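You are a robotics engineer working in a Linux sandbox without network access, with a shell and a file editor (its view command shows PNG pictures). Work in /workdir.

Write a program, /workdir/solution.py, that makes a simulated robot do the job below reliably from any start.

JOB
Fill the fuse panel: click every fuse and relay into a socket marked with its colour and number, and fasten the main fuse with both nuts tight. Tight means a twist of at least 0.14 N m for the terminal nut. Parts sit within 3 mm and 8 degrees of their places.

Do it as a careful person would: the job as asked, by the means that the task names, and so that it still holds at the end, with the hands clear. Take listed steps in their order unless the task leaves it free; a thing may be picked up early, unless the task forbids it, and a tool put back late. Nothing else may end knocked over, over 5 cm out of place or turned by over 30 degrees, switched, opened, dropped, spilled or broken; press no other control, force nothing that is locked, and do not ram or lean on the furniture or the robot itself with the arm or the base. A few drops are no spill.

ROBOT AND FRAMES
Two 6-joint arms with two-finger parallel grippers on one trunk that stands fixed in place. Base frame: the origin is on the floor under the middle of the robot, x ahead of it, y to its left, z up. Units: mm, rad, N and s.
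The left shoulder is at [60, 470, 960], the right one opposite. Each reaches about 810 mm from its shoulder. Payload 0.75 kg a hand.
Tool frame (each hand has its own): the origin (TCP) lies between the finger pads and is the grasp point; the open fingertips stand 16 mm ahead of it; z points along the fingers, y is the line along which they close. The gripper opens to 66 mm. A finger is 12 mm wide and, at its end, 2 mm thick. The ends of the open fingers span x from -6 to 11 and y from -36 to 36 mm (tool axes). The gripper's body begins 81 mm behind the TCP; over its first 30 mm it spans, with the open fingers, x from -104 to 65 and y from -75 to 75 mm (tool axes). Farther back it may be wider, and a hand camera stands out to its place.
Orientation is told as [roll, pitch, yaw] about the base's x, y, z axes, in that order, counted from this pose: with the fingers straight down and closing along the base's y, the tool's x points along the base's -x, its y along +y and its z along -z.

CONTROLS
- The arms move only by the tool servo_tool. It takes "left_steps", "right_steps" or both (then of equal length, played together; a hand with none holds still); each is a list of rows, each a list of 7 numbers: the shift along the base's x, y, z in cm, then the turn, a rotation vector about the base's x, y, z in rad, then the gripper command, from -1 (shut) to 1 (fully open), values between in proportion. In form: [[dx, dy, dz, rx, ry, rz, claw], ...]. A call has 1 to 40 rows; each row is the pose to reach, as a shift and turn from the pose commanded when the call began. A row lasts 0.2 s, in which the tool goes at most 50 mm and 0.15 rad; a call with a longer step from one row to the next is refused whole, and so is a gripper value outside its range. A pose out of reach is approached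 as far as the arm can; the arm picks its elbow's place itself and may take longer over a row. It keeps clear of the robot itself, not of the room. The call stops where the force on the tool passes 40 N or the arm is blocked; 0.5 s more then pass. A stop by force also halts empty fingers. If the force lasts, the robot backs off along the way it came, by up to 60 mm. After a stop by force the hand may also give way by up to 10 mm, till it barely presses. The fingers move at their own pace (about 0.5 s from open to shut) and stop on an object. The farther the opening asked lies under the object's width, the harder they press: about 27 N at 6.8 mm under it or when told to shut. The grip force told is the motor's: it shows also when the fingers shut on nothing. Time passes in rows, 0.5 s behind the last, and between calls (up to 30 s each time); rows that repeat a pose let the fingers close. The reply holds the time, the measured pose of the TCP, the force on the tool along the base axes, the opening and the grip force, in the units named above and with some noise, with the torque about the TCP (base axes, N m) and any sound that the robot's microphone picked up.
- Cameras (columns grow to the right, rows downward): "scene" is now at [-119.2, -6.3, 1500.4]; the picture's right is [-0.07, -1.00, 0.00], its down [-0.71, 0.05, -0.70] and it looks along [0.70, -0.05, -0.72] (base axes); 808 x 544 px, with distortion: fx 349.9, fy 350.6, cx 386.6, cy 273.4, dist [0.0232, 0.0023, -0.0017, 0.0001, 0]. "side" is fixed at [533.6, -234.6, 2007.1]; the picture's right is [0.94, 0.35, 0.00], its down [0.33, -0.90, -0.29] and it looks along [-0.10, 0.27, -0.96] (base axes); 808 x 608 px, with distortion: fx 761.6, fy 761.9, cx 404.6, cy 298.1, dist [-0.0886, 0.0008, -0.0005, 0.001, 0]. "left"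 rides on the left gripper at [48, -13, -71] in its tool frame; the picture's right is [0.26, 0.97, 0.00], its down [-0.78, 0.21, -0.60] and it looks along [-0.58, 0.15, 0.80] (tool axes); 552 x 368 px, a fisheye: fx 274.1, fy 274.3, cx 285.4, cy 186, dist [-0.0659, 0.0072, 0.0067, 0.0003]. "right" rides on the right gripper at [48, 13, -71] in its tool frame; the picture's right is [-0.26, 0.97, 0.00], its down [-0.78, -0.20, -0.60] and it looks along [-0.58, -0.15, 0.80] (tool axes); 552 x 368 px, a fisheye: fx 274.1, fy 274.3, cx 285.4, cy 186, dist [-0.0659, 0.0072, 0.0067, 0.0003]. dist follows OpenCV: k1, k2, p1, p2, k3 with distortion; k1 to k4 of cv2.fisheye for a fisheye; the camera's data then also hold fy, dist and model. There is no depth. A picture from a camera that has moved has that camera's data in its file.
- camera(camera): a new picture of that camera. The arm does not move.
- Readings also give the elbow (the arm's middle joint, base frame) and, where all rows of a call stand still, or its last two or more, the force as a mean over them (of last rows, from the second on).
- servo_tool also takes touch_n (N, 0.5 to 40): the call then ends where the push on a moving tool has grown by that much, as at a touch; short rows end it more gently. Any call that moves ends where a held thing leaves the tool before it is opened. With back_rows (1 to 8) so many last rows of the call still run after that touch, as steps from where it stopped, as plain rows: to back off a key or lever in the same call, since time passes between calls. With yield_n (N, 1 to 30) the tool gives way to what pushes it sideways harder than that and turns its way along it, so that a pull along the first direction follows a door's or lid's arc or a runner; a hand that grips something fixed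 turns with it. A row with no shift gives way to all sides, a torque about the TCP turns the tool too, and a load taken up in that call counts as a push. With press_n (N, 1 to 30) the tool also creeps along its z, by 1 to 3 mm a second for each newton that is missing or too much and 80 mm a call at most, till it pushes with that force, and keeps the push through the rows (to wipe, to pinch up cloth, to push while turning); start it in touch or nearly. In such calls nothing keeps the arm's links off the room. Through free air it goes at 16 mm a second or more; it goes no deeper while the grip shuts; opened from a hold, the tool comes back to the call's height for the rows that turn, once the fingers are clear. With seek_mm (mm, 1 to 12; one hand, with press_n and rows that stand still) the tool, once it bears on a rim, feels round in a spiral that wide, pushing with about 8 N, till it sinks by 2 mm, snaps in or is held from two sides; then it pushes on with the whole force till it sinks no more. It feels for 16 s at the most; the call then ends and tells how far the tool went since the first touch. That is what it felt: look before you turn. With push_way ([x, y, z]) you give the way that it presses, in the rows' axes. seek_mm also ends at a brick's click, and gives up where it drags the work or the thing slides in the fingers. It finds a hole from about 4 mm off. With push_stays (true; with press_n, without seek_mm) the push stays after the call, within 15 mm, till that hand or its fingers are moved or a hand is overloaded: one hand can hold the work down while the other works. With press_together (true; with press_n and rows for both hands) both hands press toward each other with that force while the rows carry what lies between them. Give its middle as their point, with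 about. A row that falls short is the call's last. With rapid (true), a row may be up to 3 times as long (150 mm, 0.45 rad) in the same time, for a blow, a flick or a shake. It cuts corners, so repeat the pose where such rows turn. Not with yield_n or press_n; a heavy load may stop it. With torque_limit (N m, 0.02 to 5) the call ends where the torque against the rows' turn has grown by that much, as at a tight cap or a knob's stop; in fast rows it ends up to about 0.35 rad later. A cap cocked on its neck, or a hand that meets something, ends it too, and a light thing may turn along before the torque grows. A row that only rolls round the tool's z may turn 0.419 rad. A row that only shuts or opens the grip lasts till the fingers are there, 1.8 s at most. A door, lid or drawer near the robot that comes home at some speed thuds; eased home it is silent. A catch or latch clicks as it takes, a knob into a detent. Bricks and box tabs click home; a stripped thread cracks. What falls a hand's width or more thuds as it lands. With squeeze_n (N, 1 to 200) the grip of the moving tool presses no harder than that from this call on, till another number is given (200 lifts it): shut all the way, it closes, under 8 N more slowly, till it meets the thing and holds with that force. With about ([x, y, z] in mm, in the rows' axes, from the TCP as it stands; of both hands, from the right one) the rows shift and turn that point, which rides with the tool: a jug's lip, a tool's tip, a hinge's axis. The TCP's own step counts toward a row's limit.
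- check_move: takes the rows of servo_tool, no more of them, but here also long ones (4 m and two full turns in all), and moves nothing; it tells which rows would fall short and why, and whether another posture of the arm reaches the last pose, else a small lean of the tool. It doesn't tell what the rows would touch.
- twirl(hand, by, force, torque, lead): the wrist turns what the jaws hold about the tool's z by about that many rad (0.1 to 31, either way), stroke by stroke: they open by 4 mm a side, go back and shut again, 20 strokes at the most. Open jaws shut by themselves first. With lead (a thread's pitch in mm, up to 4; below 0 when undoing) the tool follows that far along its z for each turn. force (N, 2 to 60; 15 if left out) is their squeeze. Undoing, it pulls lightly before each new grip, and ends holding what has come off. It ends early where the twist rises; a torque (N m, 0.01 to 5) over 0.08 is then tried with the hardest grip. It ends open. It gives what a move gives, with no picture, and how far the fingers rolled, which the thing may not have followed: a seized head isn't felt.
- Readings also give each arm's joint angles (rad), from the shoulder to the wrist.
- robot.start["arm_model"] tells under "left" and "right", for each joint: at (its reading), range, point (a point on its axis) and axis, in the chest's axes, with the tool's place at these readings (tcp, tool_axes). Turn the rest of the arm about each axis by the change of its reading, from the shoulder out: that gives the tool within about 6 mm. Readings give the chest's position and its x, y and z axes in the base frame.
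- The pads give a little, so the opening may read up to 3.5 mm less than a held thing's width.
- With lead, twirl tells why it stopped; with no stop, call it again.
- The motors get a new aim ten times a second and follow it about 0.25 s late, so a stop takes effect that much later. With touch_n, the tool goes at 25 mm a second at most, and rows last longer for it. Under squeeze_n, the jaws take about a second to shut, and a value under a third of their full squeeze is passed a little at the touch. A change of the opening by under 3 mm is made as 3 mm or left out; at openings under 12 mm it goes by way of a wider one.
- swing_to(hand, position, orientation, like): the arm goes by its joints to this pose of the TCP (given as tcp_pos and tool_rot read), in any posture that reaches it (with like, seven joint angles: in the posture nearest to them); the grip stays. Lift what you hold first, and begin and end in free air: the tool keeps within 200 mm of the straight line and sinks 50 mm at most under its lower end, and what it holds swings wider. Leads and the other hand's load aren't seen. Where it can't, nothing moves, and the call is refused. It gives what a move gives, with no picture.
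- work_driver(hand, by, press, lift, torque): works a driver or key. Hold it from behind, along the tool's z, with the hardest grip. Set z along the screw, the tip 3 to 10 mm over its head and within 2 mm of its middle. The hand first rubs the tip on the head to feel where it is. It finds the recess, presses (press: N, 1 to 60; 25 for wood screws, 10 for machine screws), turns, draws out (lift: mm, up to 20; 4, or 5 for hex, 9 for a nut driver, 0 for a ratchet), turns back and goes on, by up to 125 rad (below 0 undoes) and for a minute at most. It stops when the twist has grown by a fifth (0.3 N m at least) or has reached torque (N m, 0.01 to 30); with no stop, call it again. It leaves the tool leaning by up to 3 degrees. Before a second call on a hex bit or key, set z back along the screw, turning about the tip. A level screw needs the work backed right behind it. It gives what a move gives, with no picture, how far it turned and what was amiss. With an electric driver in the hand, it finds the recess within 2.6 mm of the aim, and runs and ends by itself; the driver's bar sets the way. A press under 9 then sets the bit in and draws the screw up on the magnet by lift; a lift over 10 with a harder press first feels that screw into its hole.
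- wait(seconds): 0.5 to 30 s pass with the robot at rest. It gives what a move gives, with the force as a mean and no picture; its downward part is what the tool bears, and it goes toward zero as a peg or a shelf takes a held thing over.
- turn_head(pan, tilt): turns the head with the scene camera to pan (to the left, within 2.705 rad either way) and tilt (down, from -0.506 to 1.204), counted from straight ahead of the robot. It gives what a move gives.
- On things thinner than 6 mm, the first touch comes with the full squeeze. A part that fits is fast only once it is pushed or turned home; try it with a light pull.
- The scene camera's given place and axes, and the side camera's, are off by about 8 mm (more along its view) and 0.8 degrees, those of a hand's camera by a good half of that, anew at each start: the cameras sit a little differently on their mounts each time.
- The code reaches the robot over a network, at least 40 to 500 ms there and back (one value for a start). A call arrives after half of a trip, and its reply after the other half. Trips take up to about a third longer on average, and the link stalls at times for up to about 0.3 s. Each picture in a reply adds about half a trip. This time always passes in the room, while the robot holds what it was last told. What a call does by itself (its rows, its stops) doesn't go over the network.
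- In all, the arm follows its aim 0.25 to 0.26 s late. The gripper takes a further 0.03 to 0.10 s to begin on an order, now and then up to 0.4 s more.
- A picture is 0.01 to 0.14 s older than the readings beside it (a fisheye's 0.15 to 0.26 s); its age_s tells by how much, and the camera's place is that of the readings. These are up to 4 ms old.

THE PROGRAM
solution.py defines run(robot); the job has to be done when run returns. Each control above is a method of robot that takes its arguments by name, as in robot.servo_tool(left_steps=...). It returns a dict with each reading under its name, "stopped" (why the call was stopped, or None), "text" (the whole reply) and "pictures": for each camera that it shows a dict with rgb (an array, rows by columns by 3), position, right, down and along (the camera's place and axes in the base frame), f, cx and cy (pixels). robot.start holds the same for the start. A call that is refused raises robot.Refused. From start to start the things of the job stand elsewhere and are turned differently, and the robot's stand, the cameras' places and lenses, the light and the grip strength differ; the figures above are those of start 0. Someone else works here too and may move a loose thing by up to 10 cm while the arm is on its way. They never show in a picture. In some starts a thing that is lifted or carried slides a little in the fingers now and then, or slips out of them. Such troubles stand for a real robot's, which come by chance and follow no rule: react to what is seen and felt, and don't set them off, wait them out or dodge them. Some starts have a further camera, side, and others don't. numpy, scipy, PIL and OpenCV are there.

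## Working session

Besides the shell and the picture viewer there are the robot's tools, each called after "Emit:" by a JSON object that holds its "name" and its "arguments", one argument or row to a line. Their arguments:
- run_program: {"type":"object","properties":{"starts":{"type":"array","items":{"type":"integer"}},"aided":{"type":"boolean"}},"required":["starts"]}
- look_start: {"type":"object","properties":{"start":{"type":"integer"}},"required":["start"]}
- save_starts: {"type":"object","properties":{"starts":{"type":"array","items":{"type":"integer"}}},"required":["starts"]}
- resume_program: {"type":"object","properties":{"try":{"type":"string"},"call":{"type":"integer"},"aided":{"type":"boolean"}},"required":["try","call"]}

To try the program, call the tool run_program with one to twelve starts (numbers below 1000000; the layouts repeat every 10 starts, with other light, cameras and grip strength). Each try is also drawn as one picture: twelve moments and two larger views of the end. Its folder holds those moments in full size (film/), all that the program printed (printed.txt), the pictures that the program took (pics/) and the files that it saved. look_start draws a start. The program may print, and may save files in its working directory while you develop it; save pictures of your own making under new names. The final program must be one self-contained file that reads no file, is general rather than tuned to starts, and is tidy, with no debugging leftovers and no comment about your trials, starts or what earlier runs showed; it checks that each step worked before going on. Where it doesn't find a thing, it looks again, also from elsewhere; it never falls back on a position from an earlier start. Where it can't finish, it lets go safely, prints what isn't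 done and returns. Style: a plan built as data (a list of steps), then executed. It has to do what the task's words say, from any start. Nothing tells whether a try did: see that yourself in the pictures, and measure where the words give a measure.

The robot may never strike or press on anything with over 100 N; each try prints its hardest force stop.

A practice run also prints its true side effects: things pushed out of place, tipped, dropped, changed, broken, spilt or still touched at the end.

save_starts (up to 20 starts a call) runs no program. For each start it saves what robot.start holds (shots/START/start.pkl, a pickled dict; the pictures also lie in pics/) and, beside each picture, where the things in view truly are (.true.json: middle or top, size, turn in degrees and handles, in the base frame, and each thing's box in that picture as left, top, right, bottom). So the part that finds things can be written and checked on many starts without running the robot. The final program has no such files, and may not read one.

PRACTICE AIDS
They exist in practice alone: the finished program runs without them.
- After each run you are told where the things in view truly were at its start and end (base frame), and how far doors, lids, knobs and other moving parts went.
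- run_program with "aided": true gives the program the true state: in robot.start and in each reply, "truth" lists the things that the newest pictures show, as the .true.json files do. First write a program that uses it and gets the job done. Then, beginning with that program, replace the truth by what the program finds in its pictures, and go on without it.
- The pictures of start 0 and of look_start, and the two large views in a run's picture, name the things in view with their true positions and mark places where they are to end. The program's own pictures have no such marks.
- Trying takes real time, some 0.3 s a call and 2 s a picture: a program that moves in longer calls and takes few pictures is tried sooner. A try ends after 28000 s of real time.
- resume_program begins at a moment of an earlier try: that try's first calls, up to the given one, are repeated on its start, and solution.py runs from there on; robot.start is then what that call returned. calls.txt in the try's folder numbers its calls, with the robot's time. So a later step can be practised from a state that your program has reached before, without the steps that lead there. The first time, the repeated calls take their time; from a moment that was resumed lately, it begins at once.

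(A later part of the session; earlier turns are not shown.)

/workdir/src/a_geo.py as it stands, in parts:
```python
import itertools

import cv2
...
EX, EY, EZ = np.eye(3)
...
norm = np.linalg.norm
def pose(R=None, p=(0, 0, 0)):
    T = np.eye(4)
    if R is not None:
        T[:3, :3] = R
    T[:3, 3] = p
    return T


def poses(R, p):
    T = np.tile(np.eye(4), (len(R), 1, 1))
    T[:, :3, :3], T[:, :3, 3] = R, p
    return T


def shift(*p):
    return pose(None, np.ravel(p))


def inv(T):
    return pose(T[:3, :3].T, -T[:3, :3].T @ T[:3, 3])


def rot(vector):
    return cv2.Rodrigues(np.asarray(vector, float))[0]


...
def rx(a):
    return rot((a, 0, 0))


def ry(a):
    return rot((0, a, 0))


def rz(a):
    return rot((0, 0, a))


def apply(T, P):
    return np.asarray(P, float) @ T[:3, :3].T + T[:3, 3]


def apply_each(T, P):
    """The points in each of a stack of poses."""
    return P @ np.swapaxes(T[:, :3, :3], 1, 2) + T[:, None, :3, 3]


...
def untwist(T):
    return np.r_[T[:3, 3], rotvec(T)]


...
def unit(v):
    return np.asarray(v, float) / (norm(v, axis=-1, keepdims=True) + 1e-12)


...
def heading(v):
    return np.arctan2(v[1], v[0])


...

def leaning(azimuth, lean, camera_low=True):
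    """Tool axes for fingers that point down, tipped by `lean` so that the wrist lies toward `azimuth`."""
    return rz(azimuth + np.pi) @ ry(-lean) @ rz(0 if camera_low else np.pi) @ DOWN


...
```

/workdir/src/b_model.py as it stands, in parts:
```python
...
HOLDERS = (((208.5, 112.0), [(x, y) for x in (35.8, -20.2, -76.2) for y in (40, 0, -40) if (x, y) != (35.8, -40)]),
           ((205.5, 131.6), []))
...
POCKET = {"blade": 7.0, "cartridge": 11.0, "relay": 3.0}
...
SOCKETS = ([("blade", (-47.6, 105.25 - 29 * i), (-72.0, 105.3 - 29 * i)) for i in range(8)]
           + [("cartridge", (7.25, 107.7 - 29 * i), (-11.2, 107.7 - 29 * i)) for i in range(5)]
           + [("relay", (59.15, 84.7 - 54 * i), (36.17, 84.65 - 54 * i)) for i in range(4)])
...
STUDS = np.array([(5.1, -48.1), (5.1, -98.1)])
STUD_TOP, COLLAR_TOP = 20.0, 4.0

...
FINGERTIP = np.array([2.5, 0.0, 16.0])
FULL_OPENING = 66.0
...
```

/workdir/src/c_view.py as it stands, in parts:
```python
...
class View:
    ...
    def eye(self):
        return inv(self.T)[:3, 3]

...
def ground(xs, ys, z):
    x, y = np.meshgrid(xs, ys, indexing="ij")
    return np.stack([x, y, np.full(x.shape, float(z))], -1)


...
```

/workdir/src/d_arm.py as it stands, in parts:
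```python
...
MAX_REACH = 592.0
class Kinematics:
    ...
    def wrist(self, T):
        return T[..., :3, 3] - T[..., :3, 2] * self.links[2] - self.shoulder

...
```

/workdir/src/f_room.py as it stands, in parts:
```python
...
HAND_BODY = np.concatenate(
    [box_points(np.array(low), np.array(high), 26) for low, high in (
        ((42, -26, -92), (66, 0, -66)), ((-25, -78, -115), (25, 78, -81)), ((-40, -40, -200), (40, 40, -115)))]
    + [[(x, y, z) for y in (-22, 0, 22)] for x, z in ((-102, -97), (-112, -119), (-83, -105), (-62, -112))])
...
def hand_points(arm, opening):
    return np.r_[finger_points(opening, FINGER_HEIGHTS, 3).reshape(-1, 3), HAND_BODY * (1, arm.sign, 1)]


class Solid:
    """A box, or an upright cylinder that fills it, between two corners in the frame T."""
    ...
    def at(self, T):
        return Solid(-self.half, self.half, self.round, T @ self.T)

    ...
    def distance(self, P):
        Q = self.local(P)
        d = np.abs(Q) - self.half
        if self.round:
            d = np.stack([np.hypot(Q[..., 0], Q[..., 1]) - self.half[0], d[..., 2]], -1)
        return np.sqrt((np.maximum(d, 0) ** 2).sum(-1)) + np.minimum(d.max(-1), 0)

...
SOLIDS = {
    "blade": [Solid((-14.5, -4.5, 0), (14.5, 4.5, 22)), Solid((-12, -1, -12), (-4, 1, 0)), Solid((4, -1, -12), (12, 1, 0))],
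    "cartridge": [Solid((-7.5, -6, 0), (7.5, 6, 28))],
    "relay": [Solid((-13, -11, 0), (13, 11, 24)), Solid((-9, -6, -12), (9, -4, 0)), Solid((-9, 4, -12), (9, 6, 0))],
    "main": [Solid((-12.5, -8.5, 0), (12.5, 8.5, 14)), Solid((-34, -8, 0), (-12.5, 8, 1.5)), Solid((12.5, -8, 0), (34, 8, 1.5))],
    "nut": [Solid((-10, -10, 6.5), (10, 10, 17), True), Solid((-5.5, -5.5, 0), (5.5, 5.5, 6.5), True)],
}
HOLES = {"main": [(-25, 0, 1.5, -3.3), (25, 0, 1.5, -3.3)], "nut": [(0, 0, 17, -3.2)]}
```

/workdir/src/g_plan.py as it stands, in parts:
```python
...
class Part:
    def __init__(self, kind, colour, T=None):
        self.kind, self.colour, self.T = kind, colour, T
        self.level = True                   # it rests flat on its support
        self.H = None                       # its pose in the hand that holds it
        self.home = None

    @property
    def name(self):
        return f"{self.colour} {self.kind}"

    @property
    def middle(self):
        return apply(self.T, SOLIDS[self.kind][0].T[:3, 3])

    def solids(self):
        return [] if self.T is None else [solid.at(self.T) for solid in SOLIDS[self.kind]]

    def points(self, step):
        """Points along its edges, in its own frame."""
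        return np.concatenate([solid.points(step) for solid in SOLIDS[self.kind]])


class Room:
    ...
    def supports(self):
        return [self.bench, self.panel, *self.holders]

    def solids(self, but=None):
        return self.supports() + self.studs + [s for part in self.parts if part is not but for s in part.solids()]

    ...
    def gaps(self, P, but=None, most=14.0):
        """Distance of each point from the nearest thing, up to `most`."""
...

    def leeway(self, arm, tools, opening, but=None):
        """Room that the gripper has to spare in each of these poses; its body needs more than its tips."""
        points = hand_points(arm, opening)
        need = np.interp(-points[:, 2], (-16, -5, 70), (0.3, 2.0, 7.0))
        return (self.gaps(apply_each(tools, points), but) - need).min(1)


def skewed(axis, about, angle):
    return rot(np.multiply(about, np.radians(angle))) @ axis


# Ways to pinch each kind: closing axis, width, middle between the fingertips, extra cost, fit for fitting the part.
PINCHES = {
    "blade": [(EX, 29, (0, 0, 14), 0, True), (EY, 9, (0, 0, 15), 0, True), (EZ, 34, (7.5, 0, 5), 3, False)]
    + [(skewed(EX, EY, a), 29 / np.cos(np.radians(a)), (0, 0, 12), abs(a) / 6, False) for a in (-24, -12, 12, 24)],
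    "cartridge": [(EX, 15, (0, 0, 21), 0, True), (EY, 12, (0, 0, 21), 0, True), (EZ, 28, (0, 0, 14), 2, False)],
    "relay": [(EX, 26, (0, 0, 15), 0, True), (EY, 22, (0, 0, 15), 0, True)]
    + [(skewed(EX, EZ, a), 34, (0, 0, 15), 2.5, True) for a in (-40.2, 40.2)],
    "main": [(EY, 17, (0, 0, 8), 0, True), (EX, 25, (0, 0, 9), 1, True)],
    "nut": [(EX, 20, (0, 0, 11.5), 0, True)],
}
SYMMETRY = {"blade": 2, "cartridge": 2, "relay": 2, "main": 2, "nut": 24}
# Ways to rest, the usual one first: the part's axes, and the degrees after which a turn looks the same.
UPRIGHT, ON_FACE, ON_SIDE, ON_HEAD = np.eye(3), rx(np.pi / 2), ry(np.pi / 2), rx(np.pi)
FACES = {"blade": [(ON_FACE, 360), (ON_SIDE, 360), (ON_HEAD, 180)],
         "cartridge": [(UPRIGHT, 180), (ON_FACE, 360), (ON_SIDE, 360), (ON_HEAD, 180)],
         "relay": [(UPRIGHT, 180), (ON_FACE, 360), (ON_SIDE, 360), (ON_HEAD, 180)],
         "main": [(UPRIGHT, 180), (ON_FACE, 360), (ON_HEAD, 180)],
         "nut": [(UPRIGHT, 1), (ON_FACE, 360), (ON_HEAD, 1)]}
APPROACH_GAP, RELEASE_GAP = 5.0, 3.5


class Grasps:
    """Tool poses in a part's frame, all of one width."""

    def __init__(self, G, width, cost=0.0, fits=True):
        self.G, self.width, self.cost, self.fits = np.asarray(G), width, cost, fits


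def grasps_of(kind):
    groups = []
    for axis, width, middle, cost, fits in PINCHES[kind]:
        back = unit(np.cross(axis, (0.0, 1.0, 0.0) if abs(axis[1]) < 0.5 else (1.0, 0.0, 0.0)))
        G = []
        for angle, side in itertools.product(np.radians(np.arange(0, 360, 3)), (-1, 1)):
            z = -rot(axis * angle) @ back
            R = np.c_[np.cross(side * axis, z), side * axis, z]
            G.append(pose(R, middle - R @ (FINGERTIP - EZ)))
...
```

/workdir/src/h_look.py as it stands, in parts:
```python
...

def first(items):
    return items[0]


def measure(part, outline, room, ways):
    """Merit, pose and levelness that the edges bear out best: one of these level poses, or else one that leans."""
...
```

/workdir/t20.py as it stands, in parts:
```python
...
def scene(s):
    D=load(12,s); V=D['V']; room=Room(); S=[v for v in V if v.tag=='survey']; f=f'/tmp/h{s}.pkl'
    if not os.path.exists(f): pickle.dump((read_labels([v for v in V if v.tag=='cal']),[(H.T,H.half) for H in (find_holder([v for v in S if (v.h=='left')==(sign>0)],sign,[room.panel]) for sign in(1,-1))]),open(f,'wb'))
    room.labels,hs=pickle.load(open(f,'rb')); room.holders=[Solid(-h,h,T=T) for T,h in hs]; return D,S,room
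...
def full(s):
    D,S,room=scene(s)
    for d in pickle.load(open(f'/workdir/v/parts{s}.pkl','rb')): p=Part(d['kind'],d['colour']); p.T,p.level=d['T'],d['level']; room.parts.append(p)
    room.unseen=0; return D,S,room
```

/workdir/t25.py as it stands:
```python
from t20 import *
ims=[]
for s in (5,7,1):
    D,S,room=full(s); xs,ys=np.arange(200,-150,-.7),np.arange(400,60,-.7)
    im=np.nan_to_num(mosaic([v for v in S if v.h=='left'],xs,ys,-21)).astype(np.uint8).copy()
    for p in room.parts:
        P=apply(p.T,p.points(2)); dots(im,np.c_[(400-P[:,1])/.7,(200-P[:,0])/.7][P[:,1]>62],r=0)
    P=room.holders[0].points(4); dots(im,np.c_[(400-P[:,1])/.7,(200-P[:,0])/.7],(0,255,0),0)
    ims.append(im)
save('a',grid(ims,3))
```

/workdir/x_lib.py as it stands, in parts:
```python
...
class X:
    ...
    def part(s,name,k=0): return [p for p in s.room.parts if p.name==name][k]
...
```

View /workdir/v/a.png

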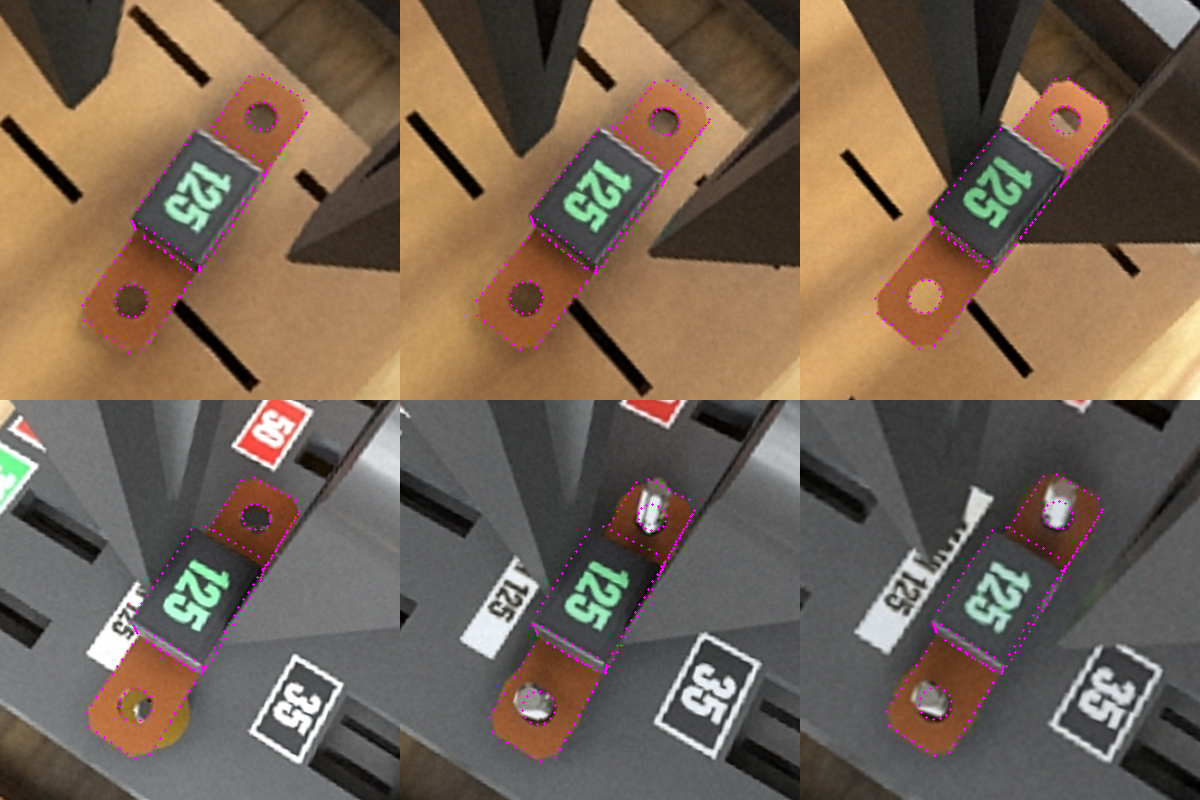

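```bash
cd /workdir && python - <<'E'
s=open('src/f_room.py').read()
s=s.replace("Solid((-34, -8, 0), (-12.5, 8, 1.5)), Solid((12.5, -8, 0), (34, 8, 1.5))]","Solid((-34, -8, 2), (-12.5, 8, 4)), Solid((12.5, -8, 2), (34, 8, 4))]")
s=s.replace("[(-25, 0, 1.5, -3.3), (25, 0, 1.5, -3.3)]","[(-25, 0, 4, -3.3), (25, 0, 4, -3.3)]")
open('src/f_room.py','w').write(s)
s=open('src/b_model.py').read()
s=s.replace("STUD_TOP, COLLAR_TOP = 20.0, 4.0","STUD_TOP, COLLAR_TOP = 20.0, 5.0\nMAIN_HOME = pose(rz(np.pi / 2), (*STUDS.mean(0), 3.0))\nNUT_SEAT = 7.0")
open('src/b_model.py','w').write(s)
s=open('src/g_plan.py').read()
a=s.index('def skewed')
s=s[:a]+'''def skewed(axis, about, angle):
    return rot(np.multiply(about, np.radians(angle))) @ axis


# Ways to pinch each kind: closing axis, width, middle between the fingertips, extra cost, fit for fitting the part.
PINCHES = {
    "blade": [(EX, 29, (0, 0, 14), 0, True), (EY, 9, (0, 0, 15), 0, True), (EX, 29, (0, 0, 7), 1, False),
              (EX, 29, (0, 0, 19), 1, False)]
    + [(EZ, 34, (x, 0, 5), 2, False) for x in (-8, -5, 5, 8)],
    "cartridge": [(EX, 15, (0, 0, 21), 0, True), (EY, 12, (0, 0, 21), 0, True), (EZ, 28, (0, 0, 14), 1, False)],
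    "relay": [(EX, 26, (0, 0, 15), 0, True), (EY, 22, (0, 0, 15), 0, True)]
    + [(skewed(EX, EZ, a), 34, (0, 0, 15), 1.2, True) for a in (-40.2, 40.2)],
    "main": [(EY, 17, (0, 0, 8), 0, True), (EX, 25, (0, 0, 10), 0.5, True)],
    "nut": [(EX, 20, (0, 0, 11.5), 0, True)],
}
SYMMETRY = {"blade": 2, "cartridge": 2, "relay": 2, "main": 2, "nut": 24}
# Ways to rest, the usual one first: the part's axes, and the degrees after which a turn looks the same.
UPRIGHT, ON_FACE, ON_SIDE, ON_HEAD = np.eye(3), rx(np.pi / 2), ry(np.pi / 2), rx(np.pi)
FACES = {"blade": [(ON_FACE, 360), (ON_SIDE, 360), (ON_HEAD, 180)],
         "cartridge": [(UPRIGHT, 180), (ON_FACE, 360), (ON_SIDE, 360), (ON_HEAD, 180)],
         "relay": [(UPRIGHT, 180), (ON_FACE, 360), (ON_SIDE, 360), (ON_HEAD, 180)],
         "main": [(UPRIGHT, 180), (ON_FACE, 360), (ON_HEAD, 180)],
         "nut": [(UPRIGHT, 1), (ON_FACE, 360), (ON_HEAD, 1)]}
APPROACH_GAP, LEG_COST = 5.0, 2.5


class Hold:
    """One arm and the tool poses, in a part's frame, in which it may pinch the part across one width."""

    def __init__(self, arm, G, width, cost=0.0, fits=True):
        self.arm, self.G, self.width, self.cost, self.fits = arm, np.asarray(G), width, cost, fits

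    def options(self, poses, allowance):
        """For each pose and grasp that are within the arm's reach: both indices, the tool's pose and a cost."""
        up = poses[:, 2, :3]
        i, j = np.nonzero((np.abs(up @ self.G[:, :3, 1].T) < 0.35) & (up @ self.G[:, :3, 2].T < -0.55))
        tools = poses[i] @ self.G[j]
        near = norm(self.arm.kin.wrist(self.arm.base @ tools), axis=1) < MAX_REACH + 12
        i, j, tools = i[near], j[near], tools[near]
        slack = np.minimum(self.arm.slack(tools), self.arm.slack(shift(0, 0, 25) @ tools) + 4) + allowance if len(i) else i
        lean = np.arccos(np.clip(-tools[:, 2, 2], -1, 1))
        camera_low = np.maximum(0, 0.3 - tools[:, 2, 0])
        cost = self.cost + 3 * np.exp(-slack / 12) + lean ** 2 + 8 * tools[:, 2, 1] ** 2 + 0.4 * camera_low
        return [a[slack > 0] for a in (i, j, tools, cost)]


def holds_of(arm, kind):
    holds = []
    for axis, width, middle, cost, fits in PINCHES[kind]:
        back = unit(np.cross(axis, EY if abs(axis[1]) < 0.5 else EX))
        G = []
        for angle, side in itertools.product(np.radians(np.arange(0, 360, 3)), (-1, 1)):
            z = -rot(axis * angle) @ back
            R = np.c_[np.cross(side * axis, z), side * axis, z]
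            G.append(pose(R, middle - R @ (FINGERTIP - EZ)))
        holds.append(Hold(arm, G, width, cost, fits))
    return holds


def alike(kind, T):
    """All poses in which the part looks and fits the same."""
    return [T @ pose(rz(2 * np.pi * k / SYMMETRY[kind])) for k in range(SYMMETRY[kind])]


def resting(kind, R, x, y, z):
    """The pose with these axes in which the part rests on a surface at height z, its body's middle over (x, y)."""
    points = np.concatenate([solid.points(50) for solid in SOLIDS[kind]]) @ R.T
    middle = R @ SOLIDS[kind][0].T[:3, 3]
    return pose(R, (x - middle[0], y - middle[1], z - points[:, 2].min()))


def stops_for(room, part, faces):
    """Poses in which a part can be put down for a new grip: on the panel between the sockets, or on the block."""
    sites = [(x, y, 0.0) for x in (-71.5, -16.5, 30.5) for y in range(-105, 106, 30)]
    for holder in room.holders:
        if np.allclose(2 * holder.half[:2], HOLDERS[0][0]):
            sites += list(apply(holder.T, ground((-48, 8, 64), (-25, 0, 25), holder.half[2]).reshape(-1, 3)))
    turned = np.array([resting(part.kind, rz(yaw) @ face, 0, 0, 0)
                       for face in faces for yaw in np.radians(range(0, 360, 15))])
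    stops = np.concatenate([shift(site) @ turned for site in sites])
    P = apply_each(stops, part.points(8))
    gap = np.full(len(stops), np.inf)
    for solid in room.solids(part)[len(room.supports()):]:
        near = norm(stops[:, :2, 3] - solid.T[:2, 3], axis=1) < 70
        gap[near] = np.minimum(gap[near], solid.distance(P[near]).min(1))
    return stops[gap > 4]


class Leg:
    """One carry: the arm takes the part from `source` to `target` with the tool at G in the part's frame."""

    def __init__(self, hold, G, source, target, last):
        self.arm, self.width, self.G, self.source, self.target, self.last = hold.arm, hold.width, G, source, target, last


def cheapest(room, part, holds, places, sources, goals, most):
    """The cheapest chain of legs from one of the first places to one of the last ones, and its cost.

    A step is one grasp in one place. The room round the gripper is only checked for the steps that matter."""
    steps = []
    for k, hold in enumerate(holds):
        in_hand = part.H is not None and k == 0
        i, j, tools, cost = hold.options(places, 6.0 if in_hand else 0.0)
        use = hold.fits | (i < len(places) - goals)
        steps.append([a[use] for a in (i, 0 * i + k, 256 * k + j, tools, cost)])
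    place, owner, grasp, tools, cost = (np.concatenate(column) for column in zip(*steps))
    unchecked = np.ones(len(cost), bool)

    def least(index, values, size):
        out = np.full(size, np.inf)
        np.minimum.at(out, index, values)
        return out

    def spread(reached, in_hand=False):
        """Costs of standing in each place, and of holding each grasp, after no, one, two... legs."""
        stands, holding = [np.where(reached, 0.0, np.inf)], []
        for leg in range(most):
            holding.append(least(grasp, stands[-1][place] + cost, 256 * len(holds)))
            if in_hand and leg == 0:
                holding[0][0] = 0.0
            stands.append(least(place, holding[-1][grasp] + cost + LEG_COST, len(places)))
        return stands, holding

    index = np.arange(len(places))
    while True:
        (before, held), (after, holding) = spread(index < sources, part.H is not None), spread(index >= len(places) - goals)
        after, holding = np.minimum.accumulate(after), np.minimum.accumulate(holding)
        totals = [stand[len(places) - goals:].min() for stand in before]
        if np.isinf(min(totals)):
            return None, np.inf
        through = cost + LEG_COST + np.min(
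            [before[n][place] + holding[most - 1 - n][grasp] for n in range(most)]
            + [held[n][grasp] + after[most - 1 - n][place] for n in range(most)], 0)
        if not (unchecked & (through < min(totals) + 1e-6)).any():
            break
        due = np.flatnonzero(unchecked & np.isfinite(through))
        due = due[np.argsort(through[due])[:600]]
        for k in set(owner[due]):
            some = due[owner[due] == k]
            leeway = room.leeway(holds[k].arm, tools[some], holds[k].width + 2 * APPROACH_GAP, part)
            leeway += 1.5 if part.H is not None and k == 0 else 0
            cost[some] += np.where(leeway > 0, 2 * np.exp(-np.abs(leeway) / 1.5), np.inf)
        unchecked[due] = False
    legs, count = [], int(np.argmin(totals))
    here = len(places) - goals + before[count][len(places) - goals:].argmin()
    for n in reversed(range(count)):
        put = np.where(place == here, held[n][grasp] + cost, np.inf).argmin()
        take = np.where(grasp == grasp[put], before[n][place] + cost, np.inf).argmin()
        hold = holds[owner[put]]
        legs.insert(0, Leg(hold, hold.G[grasp[put] % 256], places[place[take]], places[here], n == count - 1))
        here = place[take]
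    return legs, min(totals)


def route(room, arms, part, goals):
    """Legs that bring a part, resting or in a hand, into one of the goal poses; and their cost."""
    holds = [hold for arm in arms for hold in holds_of(arm, part.kind)]
    sources = alike(part.kind, part.T)
    if part.H is not None:
        holds, sources = [Hold(part.arm, [inv(part.H)], part.width)] + holds, []
    best = cheapest(room, part, holds, np.array(sources + goals), len(sources), len(goals), 1)
    faces = [face for face, _ in FACES[part.kind][:-1]]
    for count, most, good in ((1, 3, 8.0), (len(faces), 4, np.inf)):
        if best[1] >= good:
            places = np.array(sources + list(stops_for(room, part, faces[:count])) + goals)
            best = cheapest(room, part, holds, places, len(sources), len(goals), most)
    return best


'''
s=s.replace('''        self.H = None                       # its pose in the hand that holds it
        self.home = None''','''        self.arm, self.H, self.width = None, None, None     # the arm that holds it, its pose in that hand, the grip
        self.home = None                    # its pose once it is fitted''')
open('src/g_plan.py','w').write(s)
E
cat > t27.py <<'E'
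from t20 import *
def desc(l):
    o=l.arm.side[0].upper()+str(l.width)
    for P in (l.source,l.target):
        T=P@l.G; o+=' %d%s'%(np.degrees(np.arccos(-T[2,2])),'h' if T[2,0]>0 else 'l')
    return o+('' if l.last else ' @%d,%d'%tuple(l.target[:2,3]))
order=[16,15,14,13,7,6,5,4,3,2,1,0,12,11,10,9,8]
if __name__=='__main__':
 for s in map(int,sys.argv[1:]):
    D,S,room=full(s); arms=list(D['arms'].values()); out=[]; t=time.time()
    for a in arms: a.local=np.eye(4)
    jobs=[(SOCKETS[i][0],room.labels[i],shift(*SOCKETS[i][1],-POCKET[SOCKETS[i][0]]),i) for i in order]+[('main','black',MAIN_HOME,'m')]+[('nut','brass',shift(*st,13),'n') for st in STUDS]
    for kind,col,goal,i in jobs:
        c=[(route(room,arms,p,alike(kind,goal)),p) for p in room.parts if p.kind==kind and p.colour==col and p.home is None]
        (legs,cost),p=min(c,key=lambda x:x[0][1])
        if legs is None or cost>(14 if kind=='blade' else 10) or len(legs)>2: out.append(f'{i}:{cost:.0f} '+(' > '.join(desc(l) for l in legs) if legs else 'NONE'))
        else: out.append(f'{i}:{len(legs)}')
        p.T=p.home=goal
    print(s,round(time.time()-t),'s; '+'; '.join(out))
E
(timeout 550 python t27.py 0 3 2>/tmp/e1 > /tmp/o1 & timeout 550 python t27.py 5 7 2>/dev/null >/tmp/o2; wait); cat /tmp/o1 /tmp/o2; tail -5 /tmp/e1
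```

```text
0 22 s; 16:2; 15:1; 14:2; 13:2; 7:1; 6:2; 5:inf NONE; 4:2; 3:2; 2:2; 1:inf NONE; 0:16 L34 24l 24l @73,230 > L29 42l 48h; 12:2; 11:2; 10:2; 9:2; 8:2; m:1; n:1; n:1
3 17 s; 16:1; 15:11 R26 21h 21h @-71,-75 > L34 48h 48h; 14:2; 13:2; 7:2; 6:2; 5:2; 4:2; 3:2; 2:2; 1:inf NONE; 0:2; 12:10 R15 39h 39h @-16,-75 > L12 48h 48h; 11:2; 10:2; 9:2; 8:2; m:inf NONE; n:1; n:1
5 19 s; 16:1; 15:1; 14:2; 13:2; 7:2; 6:1; 5:2; 4:2; 3:2; 2:2; 1:2; 0:2; 12:2; 11:2; 10:1; 9:2; 8:2; m:1; n:1; n:1
7 22 s; 16:2; 15:1; 14:2; 13:2; 7:1; 6:2; 5:2; 4:1; 3:2; 2:1; 1:2; 0:2; 12:2; 11:2; 10:1; 9:2; 8:2; m:1; n:1; n:1
```

```bash
cd /workdir && (timeout 550 python t27.py 1 2 4 2>/tmp/e1 > /tmp/o1 & timeout 550 python t27.py 6 8 9 2>/dev/null >/tmp/o2; wait); cat /tmp/o1 /tmp/o2; sed -i 's/for s in (5,7,1):/for s in map(int,sys.argv[1:]):/' t25.py; python t25.py 0 3 2 2>/dev/null
```

```text
1 16 s; 16:2; 15:1; 14:2; 13:1; 7:2; 6:1; 5:2; 4:1; 3:2; 2:2; 1:2; 0:2; 12:2; 11:1; 10:1; 9:2; 8:2; m:1; n:1; n:1
2 16 s; 16:1; 15:1; 14:2; 13:2; 7:2; 6:2; 5:2; 4:1; 3:inf NONE; 2:2; 1:2; 0:15 L34 17h 18h @-16,94 > L29 36h 54l; 12:2; 11:1; 10:1; 9:2; 8:2; m:1; n:1; n:1
4 13 s; 16:1; 15:1; 14:2; 13:1; 7:1; 6:2; 5:1; 4:2; 3:2; 2:1; 1:1; 0:1; 12:1; 11:1; 10:1; 9:2; 8:2; m:1; n:1; n:1
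6 17 s; 16:1; 15:1; 14:2; 13:2; 7:2; 6:2; 5:2; 4:1; 3:2; 2:1; 1:2; 0:2; 12:2; 11:1; 10:1; 9:2; 8:2; m:1; n:1; n:1
8 15 s; 16:1; 15:1; 14:2; 13:1; 7:2; 6:2; 5:inf NONE; 4:1; 3:16 L29 30h 30h @-63,112 > L29 39h 51l; 2:1; 1:2; 0:2; 12:1; 11:1; 10:1; 9:2; 8:2; m:1; n:1; n:1
9 19 s; 16:2; 15:1; 14:2; 13:1; 7:2; 6:1; 5:2; 4:2; 3:14 L34 17h 18h @-43,229 > L29 42l 48h; 2:2; 1:inf NONE; 0:1; 12:2; 11:1; 10:1; 9:2; 8:2; m:1; n:1; n:1
```

View /workdir/v/a.png

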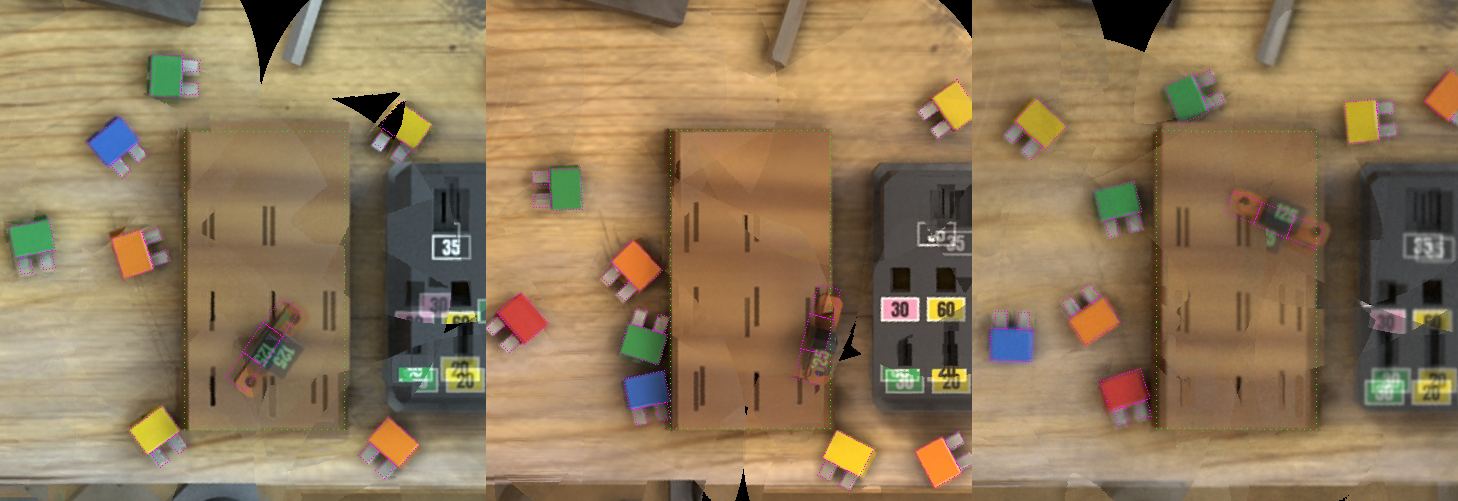

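```bash
cd /workdir && cat > t28.py <<'E'
from t20 import *
for s in range(10):
    D,S,room=full(s); arms=list(D['arms'].values())
    for a in arms: a.local=np.eye(4)
    for p in room.parts:
        if p.kind not in('blade',): continue
        o=[];ok=-99
        for a in arms:
            for h in holds_of(a,p.kind):
                T=np.concatenate([t@h.G for t in alike(p.kind,p.T)]); T=T[(T[:,2,2]<-.5)&(np.abs(T[:,2,1])<.35)]
                if not len(T): continue
                sl=a.slack(T); lw=room.leeway(a,T,h.width+10,p); m=np.minimum(sl/10,lw); k=m.argmax(); ok=max(ok,m[k])
                o.append((m[k],f'{a.side[0]}{h.width} sl{sl[k]:.0f} lw{lw[k]:.1f} lean{np.degrees(np.arccos(-T[k,2,2])):.0f}'))
        if ok<.6: print(s,p.name,p.middle.round(),'head az',round(np.degrees(heading(p.T[:3,2]))),[x[1] for x in sorted(o,reverse=True)[:3]])
    if s==3:
        p=[p for p in room.parts if p.kind=='main'][0]
        for a in arms:
            for h in holds_of(a,'main'):
                T=np.concatenate([t@h.G for t in alike('main',MAIN_HOME)]); T=T[(T[:,2,2]<-.4)&(np.abs(T[:,2,1])<.35)]
                sl=a.slack(T); lw=room.leeway(a,T,h.width+10,p); m=np.minimum(sl/10,lw); k=m.argmax(); print('main goal',f'{a.side[0]}{h.width} sl{sl[k]:.0f} lw{lw[k]:.1f} lean{np.degrees(np.arccos(-T[k,2,2])):.0f}')
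E
python t28.py 2>/dev/null
```

```text
0 yellow blade [113. 116. -25.] head az -35 ['l29 sl-8 lw-0.2 lean15', 'l29 sl-22 lw-3.1 lean12', 'l34 sl-33 lw-2.5 lean21']
0 red blade [145.  39. -25.] head az -163 ['l29 sl-30 lw-1.0 lean33', 'l29 sl-31 lw-3.1 lean36', 'l29 sl-32 lw-3.0 lean36']
2 orange blade [134.  66. -25.] head az 50 ['l34 sl4 lw1.1 lean27', 'l34 sl4 lw1.1 lean27', 'l34 sl1 lw1.1 lean27']
3 yellow blade [126.  71. -25.] head az -55 ['l29 sl-39 lw-3.4 lean36', 'l29 sl-43 lw-5.1 lean33', 'l29 sl-55 lw-4.5 lean27']
main goal l17 sl-30 lw5.9 lean51
main goal l25 sl-30 lw0.5 lean51
main goal r17 sl5 lw1.5 lean57
main goal r25 sl16 lw0.7 lean42
8 red blade [125. 241. -24.] head az 171 ['l29 sl51 lw-1.3 lean21', 'l29 sl-18 lw-1.8 lean3', 'l29 sl-18 lw-3.4 lean9']
```

```bash
cd /workdir && sed -i 's/    sites = \[(x, y, 0.0) for x in (-71.5, -16.5, 30.5) for y in range(-105, 106, 30)\]/    sites = [(x, y, z) for x, z in ((-108, BENCH), (-71.5, 0), (-16.5, 0), (30.5, 0)) for y in range(-105, 106, 30)]/' src/g_plan.py && python - <<'E'
s=open('/workdir/src/g_plan.py').read()
s=s.replace('''    for solid in room.solids(part)[len(room.supports()):]:
        near = norm(stops[:, :2, 3] - solid.T[:2, 3], axis=1) < 70
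''','''    for solid in room.solids(part)[1:]:
        near = (P[..., 2].min(1) < solid.T[2, 3] + solid.half.max() - 1) & (solid.distance(stops[:, :3, 3]) < 50)
        near &= (P[..., 2].min(1) < solid.points(99)[:, 2].max() - 1)
''').replace("near = (P[..., 2].min(1) < solid.T[2, 3] + solid.half.max() - 1) & (solid.distance(stops[:, :3, 3]) < 50)\n        near &= (P[..., 2].min(1) < solid.points(99)[:, 2].max() - 1)","near = (P[..., 2].min(1) < solid.points(99)[:, 2].max() - 1) & (solid.distance(stops[:, :3, 3]) < 50)")
s=s.replace("return stops[gap > 4]","return stops[(gap > 4) & (P[..., 0].min(1) > -124)]")
s=s.replace("put down for a new grip: on the panel between the sockets, or on the block.","put down for a new grip: before the panel, between its sockets, on the block.")
open('/workdir/src/g_plan.py','w').write(s)
E
cat > t29.py <<'E'
from t20 import *
D,S,room=full(9)
for p in room.parts:
    if p.kind=='blade': print(p.name,p.middle.round(),round(np.degrees(heading(p.T[:3,2]))))
E
python t29.py; python t27.py 9 3;python t25.py 9 8 6 2>/dev/null
```

```text
green blade [ 14. 337. -25.] 31
yellow blade [125.  86. -25.] 148
blue blade [144. 267. -25.] -65
orange blade [113. 140. -25.] -171
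yellow blade [-124.  253.  -25.] -5
red blade [-96. 309. -25.] -106
green blade [ 12. 393. -25.] -24
orange blade [ 76. 306. -25.] 34
9 25 s; 16:2; 15:1; 14:2; 13:1; 7:2; 6:1; 5:2; 4:2; 3:14 L34 17h 18h @-43,229 > L29 42l 48h; 2:2; 1:inf NONE; 0:1; 12:2; 11:1; 10:1; 9:2; 8:2; m:1; n:1; n:1
3 18 s; 16:1; 15:11 R26 21h 21h @-71,-75 > L34 48h 48h; 14:2; 13:2; 7:2; 6:2; 5:2; 4:2; 3:2; 2:2; 1:inf NONE; 0:2; 12:2; 11:2; 10:2; 9:2; 8:2; m:11 L25 24h 24h @-108,-15 > R25 45h 45h; n:1; n:1
```

View /workdir/v/a.png

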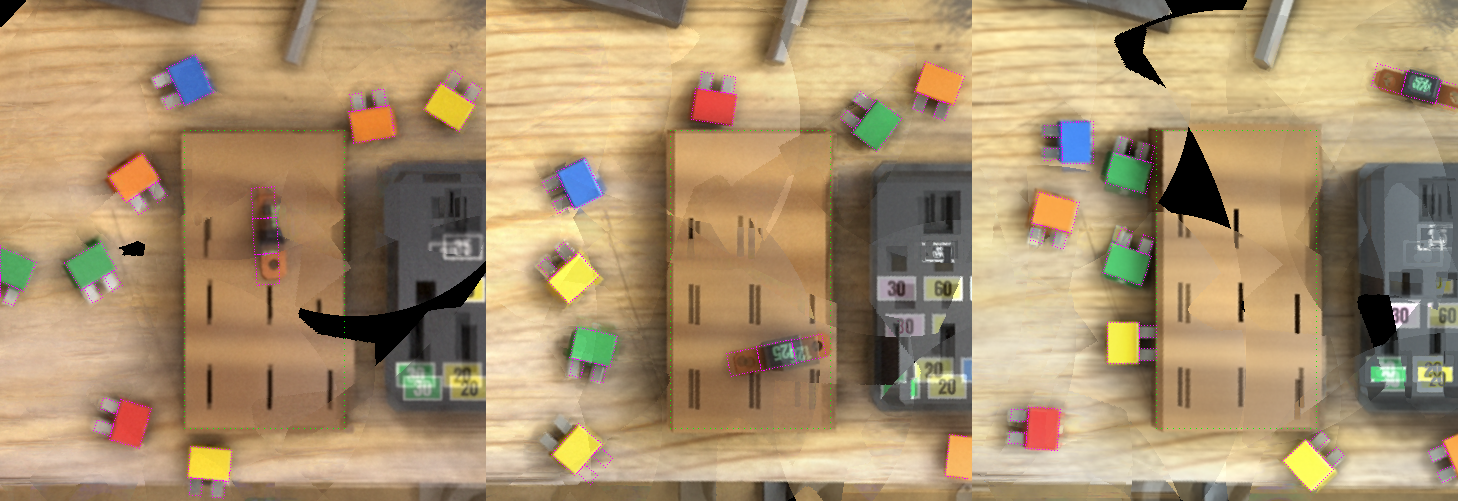

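```bash
cd /workdir && sed -i 's/^order=.*/order=[7,6,5,4,3,2,1,0,16,15,14,13,12,11,10,9,8]/; s/else: out.append(f.{i}:{len(legs)}.)/else: pass/' t27.py && (timeout 550 python t27.py 0 1 2 3 4 2>/tmp/e1 > /tmp/o1 & timeout 550 python t27.py 5 6 7 8 9 2>/dev/null >/tmp/o2; wait); cat /tmp/o1 /tmp/o2
```

```text
0 25 s; 5:inf NONE; 1:inf NONE; 0:16 L34 24l 24l @33,94 > L29 42l 48h
1 24 s; 
2 18 s; 3:18 L34 27l 27l @-16,34 > L29 42l 48h; 0:15 L34 17h 18h @-16,94 > L29 36h 54l
3 20 s; 7:22 L29 33h 33h @-71,-34 > R29 30h 30h @-61,-99 > R29 54h 36l; 1:inf NONE; 15:13 R22 15h 15h @-108,-105 > L34 48l 48l; m:11 L25 24h 24h @-108,-15 > R25 45h 45h
4 23 s; 
5 24 s; 
6 26 s; 
7 28 s; 
8 29 s; 5:inf NONE
9 23 s; 3:14 L34 17h 18h @-43,229 > L29 42l 48h
```

```bash
cd /workdir && python - <<'E'
s=open('src/g_plan.py').read()
a=s.index('    def leeway('); b=s.index('def skewed')
s=s[:a]+'''    def crowding(self, arm, tools, opening, but=None, allowance=0.0):
        """What the nearness of other things costs the gripper in each pose; infinite where it has too little room."""
        points = hand_points(arm, opening)
        spare = self.gaps(apply_each(tools, points), but, 20.0) - np.interp(-points[:, 2], (-16, -5, 70), (0, 2, 7))
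        fingers, body = (spare[:, zone].min(1) + allowance * k for zone, k in ((points[:, 2] > -30, 1), (points[:, 2] <= -30, 2)))
        cost = 1.5 * np.exp(-np.abs(fingers) / 1.5) + 2 * np.exp(-np.abs(body) / 4)
        return np.where(np.minimum(fingers, body) > 0, cost, np.inf)


'''+s[b:]
a=s.index('# Ways to pinch'); b=s.index('SYMMETRY =')
s=s[:a]+'''# Ways to pinch each kind: closing axis, width, middle between the fingertips, extra cost.
PINCHES = {
    "blade": [(EX, 29, (0, 0, 14), 0), (EY, 9, (0, 0, 15), 0), (EX, 29, (0, 0, 6), 0.8), (EX, 29, (0, 0, 18), 1)]
    + [(EZ, 34, (x, 0, 5), 2.5) for x in (-8, -5, 5, 8)],
    "cartridge": [(EX, 15, (0, 0, 21), 0), (EY, 12, (0, 0, 21), 0), (EZ, 28, (0, 0, 14), 1)],
    "relay": [(EX, 26, (0, 0, 15), 0), (EY, 22, (0, 0, 15), 0)]
    + [(skewed(EX, EZ, a), 34, (0, 0, 15), 1.5) for a in (-40.2, 40.2)],
    "main": [(EY, 17, (0, 0, 8), 0), (EX, 25, (0, 0, 10), 0.5)],
    "nut": [(EX, 20, (0, 0, 11.5), 0)],
}
'''+s[b:]
s=s.replace('''    def __init__(self, arm, G, width, cost=0.0, fits=True):
        self.arm, self.G, self.width, self.cost, self.fits = arm, np.asarray(G), width, cost, fits

    def options(self, poses, allowance):''','''    def __init__(self, arm, G, width, cost=0.0, allowance=0.0):
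        self.arm, self.G, self.width, self.cost, self.allowance = arm, np.asarray(G), width, cost, allowance

    def crowding(self, room, part, tools):
        return room.crowding(self.arm, tools, self.width + 2 * APPROACH_GAP, part, self.allowance)

    def options(self, poses):''')
s=s.replace("+ 4) + allowance if len(i) else i","+ 4) if len(i) else i\n        slack = slack + 3 * self.allowance")
s=s.replace("for axis, width, middle, cost, fits in PINCHES[kind]:","for axis, width, middle, cost in PINCHES[kind]:").replace("Hold(arm, G, width, cost, fits)","Hold(arm, G, width, cost)")
s=s.replace("middle - R @ (FINGERTIP - EZ)","middle - R @ (FINGERTIP - 0.5 * EZ)")
s=s.replace('''        in_hand = part.H is not None and k == 0
        i, j, tools, cost = hold.options(places, 6.0 if in_hand else 0.0)
        use = hold.fits | (i < len(places) - goals)
        steps.append([a[use] for a in (i, 0 * i + k, 256 * k + j, tools, cost)])
''','''        i, j, tools, cost = hold.options(places)
        near_edge = (i >= sources) & (np.abs(places[i, 0, 3] + 90) < 32) & (np.abs(places[i, 1, 3]) < 130)
        steps.append([i, 0 * i + k, 256 * k + j, tools, cost + 0.6 * near_edge])
''')
s=s.replace('''            leeway = room.leeway(holds[k].arm, tools[some], holds[k].width + 2 * APPROACH_GAP, part)
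            leeway += 1.5 if part.H is not None and k == 0 else 0
            cost[some] += np.where(leeway > 0, 2 * np.exp(-np.abs(leeway) / 1.5), np.inf)
''','''            cost[some] += holds[k].crowding(room, part, tools[some])
''')
s=s.replace("holds, sources = [Hold(part.arm, [inv(part.H)], part.width)] + holds, []","holds, sources = [part.hold] + holds, []")
s=s.replace('''    def solids(self):
        return [] if self.T''','''    @property
    def hold(self):
        return Hold(self.arm, [inv(self.H)], self.width, allowance=1.5)

    def solids(self):
        return [] if self.T''')
s+='''def plan_drag(room, arm, part):
    """For a part that no grasp gets at: the pose with one open finger on its top, and where to slide it."""
    P = apply(part.T, part.points(5))
    top, inward = P[:, 2].max(), unit((arm.shoulder - part.middle) * (1, 1, 0))
    tools, costs = [], []
    for swing, lean, side, ahead in itertools.product(np.arange(-0.6, 0.61, 0.15), np.arange(0.3, 1.06, 0.05), (-1, 1), (0, 6)):
        R = leaning(heading(inward) + swing, lean) @ rz(side * np.pi / 2)
        finger = FINGERTIP - EY * np.sign(R[2, 1]) * (FULL_OPENING / 2 + 1.5)
        tools.append(pose(R, (*(part.middle + ahead * inward)[:2], top) - R @ finger))
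        costs.append(ahead / 6 + lean)

    def effort(T):
        slack = arm.slack(T)
        return np.where(slack > 0, 2 * np.exp(-np.abs(slack) / 8), np.inf) + room.crowding(arm, T, FULL_OPENING, part, 1.0)

    costs = costs + effort(np.array(tools))
    tools = np.array(tools)[np.argsort(costs)[:min(12, np.isfinite(costs).sum())]]
    obstacles, best = room.solids(part)[1:], (np.inf, None, None)
    for angle in np.radians(range(0, 360, 12)) if len(tools) else ():
        way, worst = rz(angle) @ EX, effort(tools)
        gap = min(2.0, min(solid.distance(P).min() for solid in obstacles) - 0.5)
        for length in range(10, 131, 10):
            move = shift(length * way)
            worst = np.maximum(worst, effort(move @ tools))
            if (np.isinf(worst.min()) or not -120 < (part.middle + length * way)[0] < max(140, part.middle[0] + 1)
                    or min(solid.distance(P + length * way).min() for solid in obstacles) < gap):
                break
            grasping = [15 + norm(arm.shoulder - part.middle - length * way) / 20]
            for hold in holds_of(arm, part.kind):
                _, _, reached, cost = hold.options((move @ part.T)[None])
                grasping += list(cost + hold.crowding(room, part, reached))
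            best = min(best, (min(grasping) + worst.min() / 2 + length / 60, tools[worst.argmin()], length * way), key=first)
    return best


'''
s=s.replace("def holds_of(arm, kind):\n    holds = []","@functools.cache\ndef holds_of(arm, kind):\n    holds = []")
open('src/g_plan.py','w').write(s)
s=open('src/a_geo.py').read()
s=s.replace("import itertools\n","import functools\nimport itertools\n")
s=s.replace("def leaning(","def first(items):\n    return items[0]\n\n\ndef leaning(")
open('src/a_geo.py','w').write(s)
s=open('src/h_look.py').read()
s=s.replace("def first(items):\n    return items[0]\n\n\n","")
open('src/h_look.py','w').write(s)
s=open('t27.py').read()
s=s.replace("        p.T=p.home=goal","""        for n in range(3):
            if legs is not None: break
            t1=time.time(); c,T,w=plan_drag(room,arms[0],p); out.append(f'drag {p.middle.round()} {c:.1f} '+('' if T is None else f'{w.round()} lean{np.degrees(np.arccos(-T[2,2])):.0f} sl{arms[0].slack(T):.0f} {time.time()-t1:.0f}s'))
            if T is None: break
            p.T=shift(w)@p.T; legs,cost=route(room,arms,p,alike(kind,goal)); out.append(f'{cost:.0f} '+(' > '.join(desc(l) for l in legs) if legs else 'NONE'))
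        p.T=p.home=goal""").replace("cost>(14 if kind=='blade' else 10)","cost>(16 if kind=='blade' else 11)")
open('t27.py','w').write(s)
E
(timeout 550 python t27.py 0 1 2 3 4 2>/tmp/e1 > /tmp/o1 & timeout 550 python t27.py 5 6 7 8 9 2>/dev/null >/tmp/o2; wait); cat /tmp/o1 /tmp/o2; tail -4 /tmp/e1
```

```text
0 26 s; 5:inf NONE; drag [145.  39. -25.] 51.3 [-6. 60.  0.] lean43 sl5 1s; inf NONE; drag [139.  98. -25.] 49.9 [-5. -9.  0.] lean37 sl19 0s; inf NONE; drag [134.  90. -25.] 49.9 [-8. -6.  0.] lean34 sl13 1s; inf NONE; 1:inf NONE; drag [113. 116. -25.] 1.9 [20. 35.  0.] lean34 sl27 1s; 10 L29 20h 21h @11,229 > L29 39h 51l; 16:11 R34 35h 36h
1 15 s; 
2 12 s; 3:18 L34 27l 27l @-16,34 > L29 45l 45h
3 11 s; 1:inf NONE; drag [126.  71. -25.] inf ; 15:15 R22 15h 15h @-108,-105 > L34 45l 45l; m:12 L25 24h 24h @-108,-15 > R25 42h 42h
4 10 s; 
5 12 s; 
6 19 s; 
7 15 s; 
8 18 s; 5:inf NONE; drag [125. 241. -24.] 1.5 [ 13. -15.   0.] lean29 sl40 1s; 10 L29 23l 24l @-6,80 > L29 45h 45l
9 12 s; 
```

```bash
cd /workdir && cat > t30.py <<'E'
from t20 import *
D,S,room=full(3); a=D['arms']['left']; a.local=np.eye(4)
p=[p for p in room.parts if p.name=='yellow blade' and p.middle[0]>100][0]; print(p.middle,a.shoulder,a.kin.links,a.offsets,untwist(a.hand)); inward=unit((a.shoulder-p.middle)*(1,1,0))
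for op in(66,0):
  pts=hand_points(a,op); res=[]
  for sw,lean,roll in itertools.product(np.arange(-.7,.3,.07),np.arange(.6,1.2,.02),np.arange(0,6.28,np.pi/12)):
    R=leaning(heading(inward)+sw,lean)@rz(roll); f=FINGERTIP-EY*np.sign(R[2,1])*(op/2+1.5)-EX*np.sign(R[2,0])*min(5,50*abs(R[2,0]))
    res.append((pose(R,(*p.middle[:2],-21)-R@f),sw,lean,roll))
  T=np.array([r[0] for r in res]); sl=a.slack(T); g=room.gaps(apply_each(T,pts),p,20); body=g[:,pts[:,2]<-30].min(1); fin=g[:,pts[:,2]>=-30].min(1)
  for need in(7,4,2):
    k=np.where((body>need)&(fin>1),sl,-99).argmax(); print(op,need,sl[k].round(1),np.round(res[k][1:],2),fin[k].round(1),pts[np.where(pts[:,2]<-30,g[k],99).argmin()])
print(HAND_BODY.min(0),HAND_BODY.max(0))
E
python t30.py 2>/dev/null; python - <<'E'
import cv2,glob,numpy as np
f=sorted(glob.glob('/workdir/runs/012_start3/pics/*scene.png'))[0]; im=cv2.imread(f); f2=sorted(glob.glob('/workdir/runs/012_start3/film/*'))
print(len(f2),f2[:3],im.shape)
cv2.imwrite('/workdir/v/a.png',cv2.imread(f2[3]))
E
```

```text
[126.35670184  71.47161671 -24.78761147] [-513.27098192  440.27088461  129.7798052 ] [305.86024586 300.00248332 199.74816645] [ 0.00366951  0.00857006 -0.0025531  -0.02343882  0.03867044 -0.00138025] [-0.02624486  0.48764732  0.25208434  0.0009343  -0.0015076  -0.00001803]
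66 7 -15.2 [-0.42  0.8   5.76] 8.0 [ 29.  39. -47.]
66 4 -6.0 [-0.42  0.84  5.76] 8.0 [ 29.  39. -47.]
66 2 -0.3 [-0.42  0.88  5.76] 8.0 [ 29.  39. -47.]
0 7 -21.7 [-0.07  0.68  3.14] 2.0 [-21.905   5.485 -37.   ]
0 4 -6.0 [-0.35  0.84  0.  ] 2.0 [ 19.25  -23.845 -37.   ]
0 2 -1.6 [-0.35  0.84  1.05] 4.0 [ -1.3275 -23.845  -37.    ]
[-112.  -78. -200.] [ 66.  78. -66.]
12 ['/workdir/runs/012_start3/film/00_0s.png', '/workdir/runs/012_start3/film/01_7s.png', '/workdir/runs/012_start3/film/02_35s.png'] (544, 808, 3)
```

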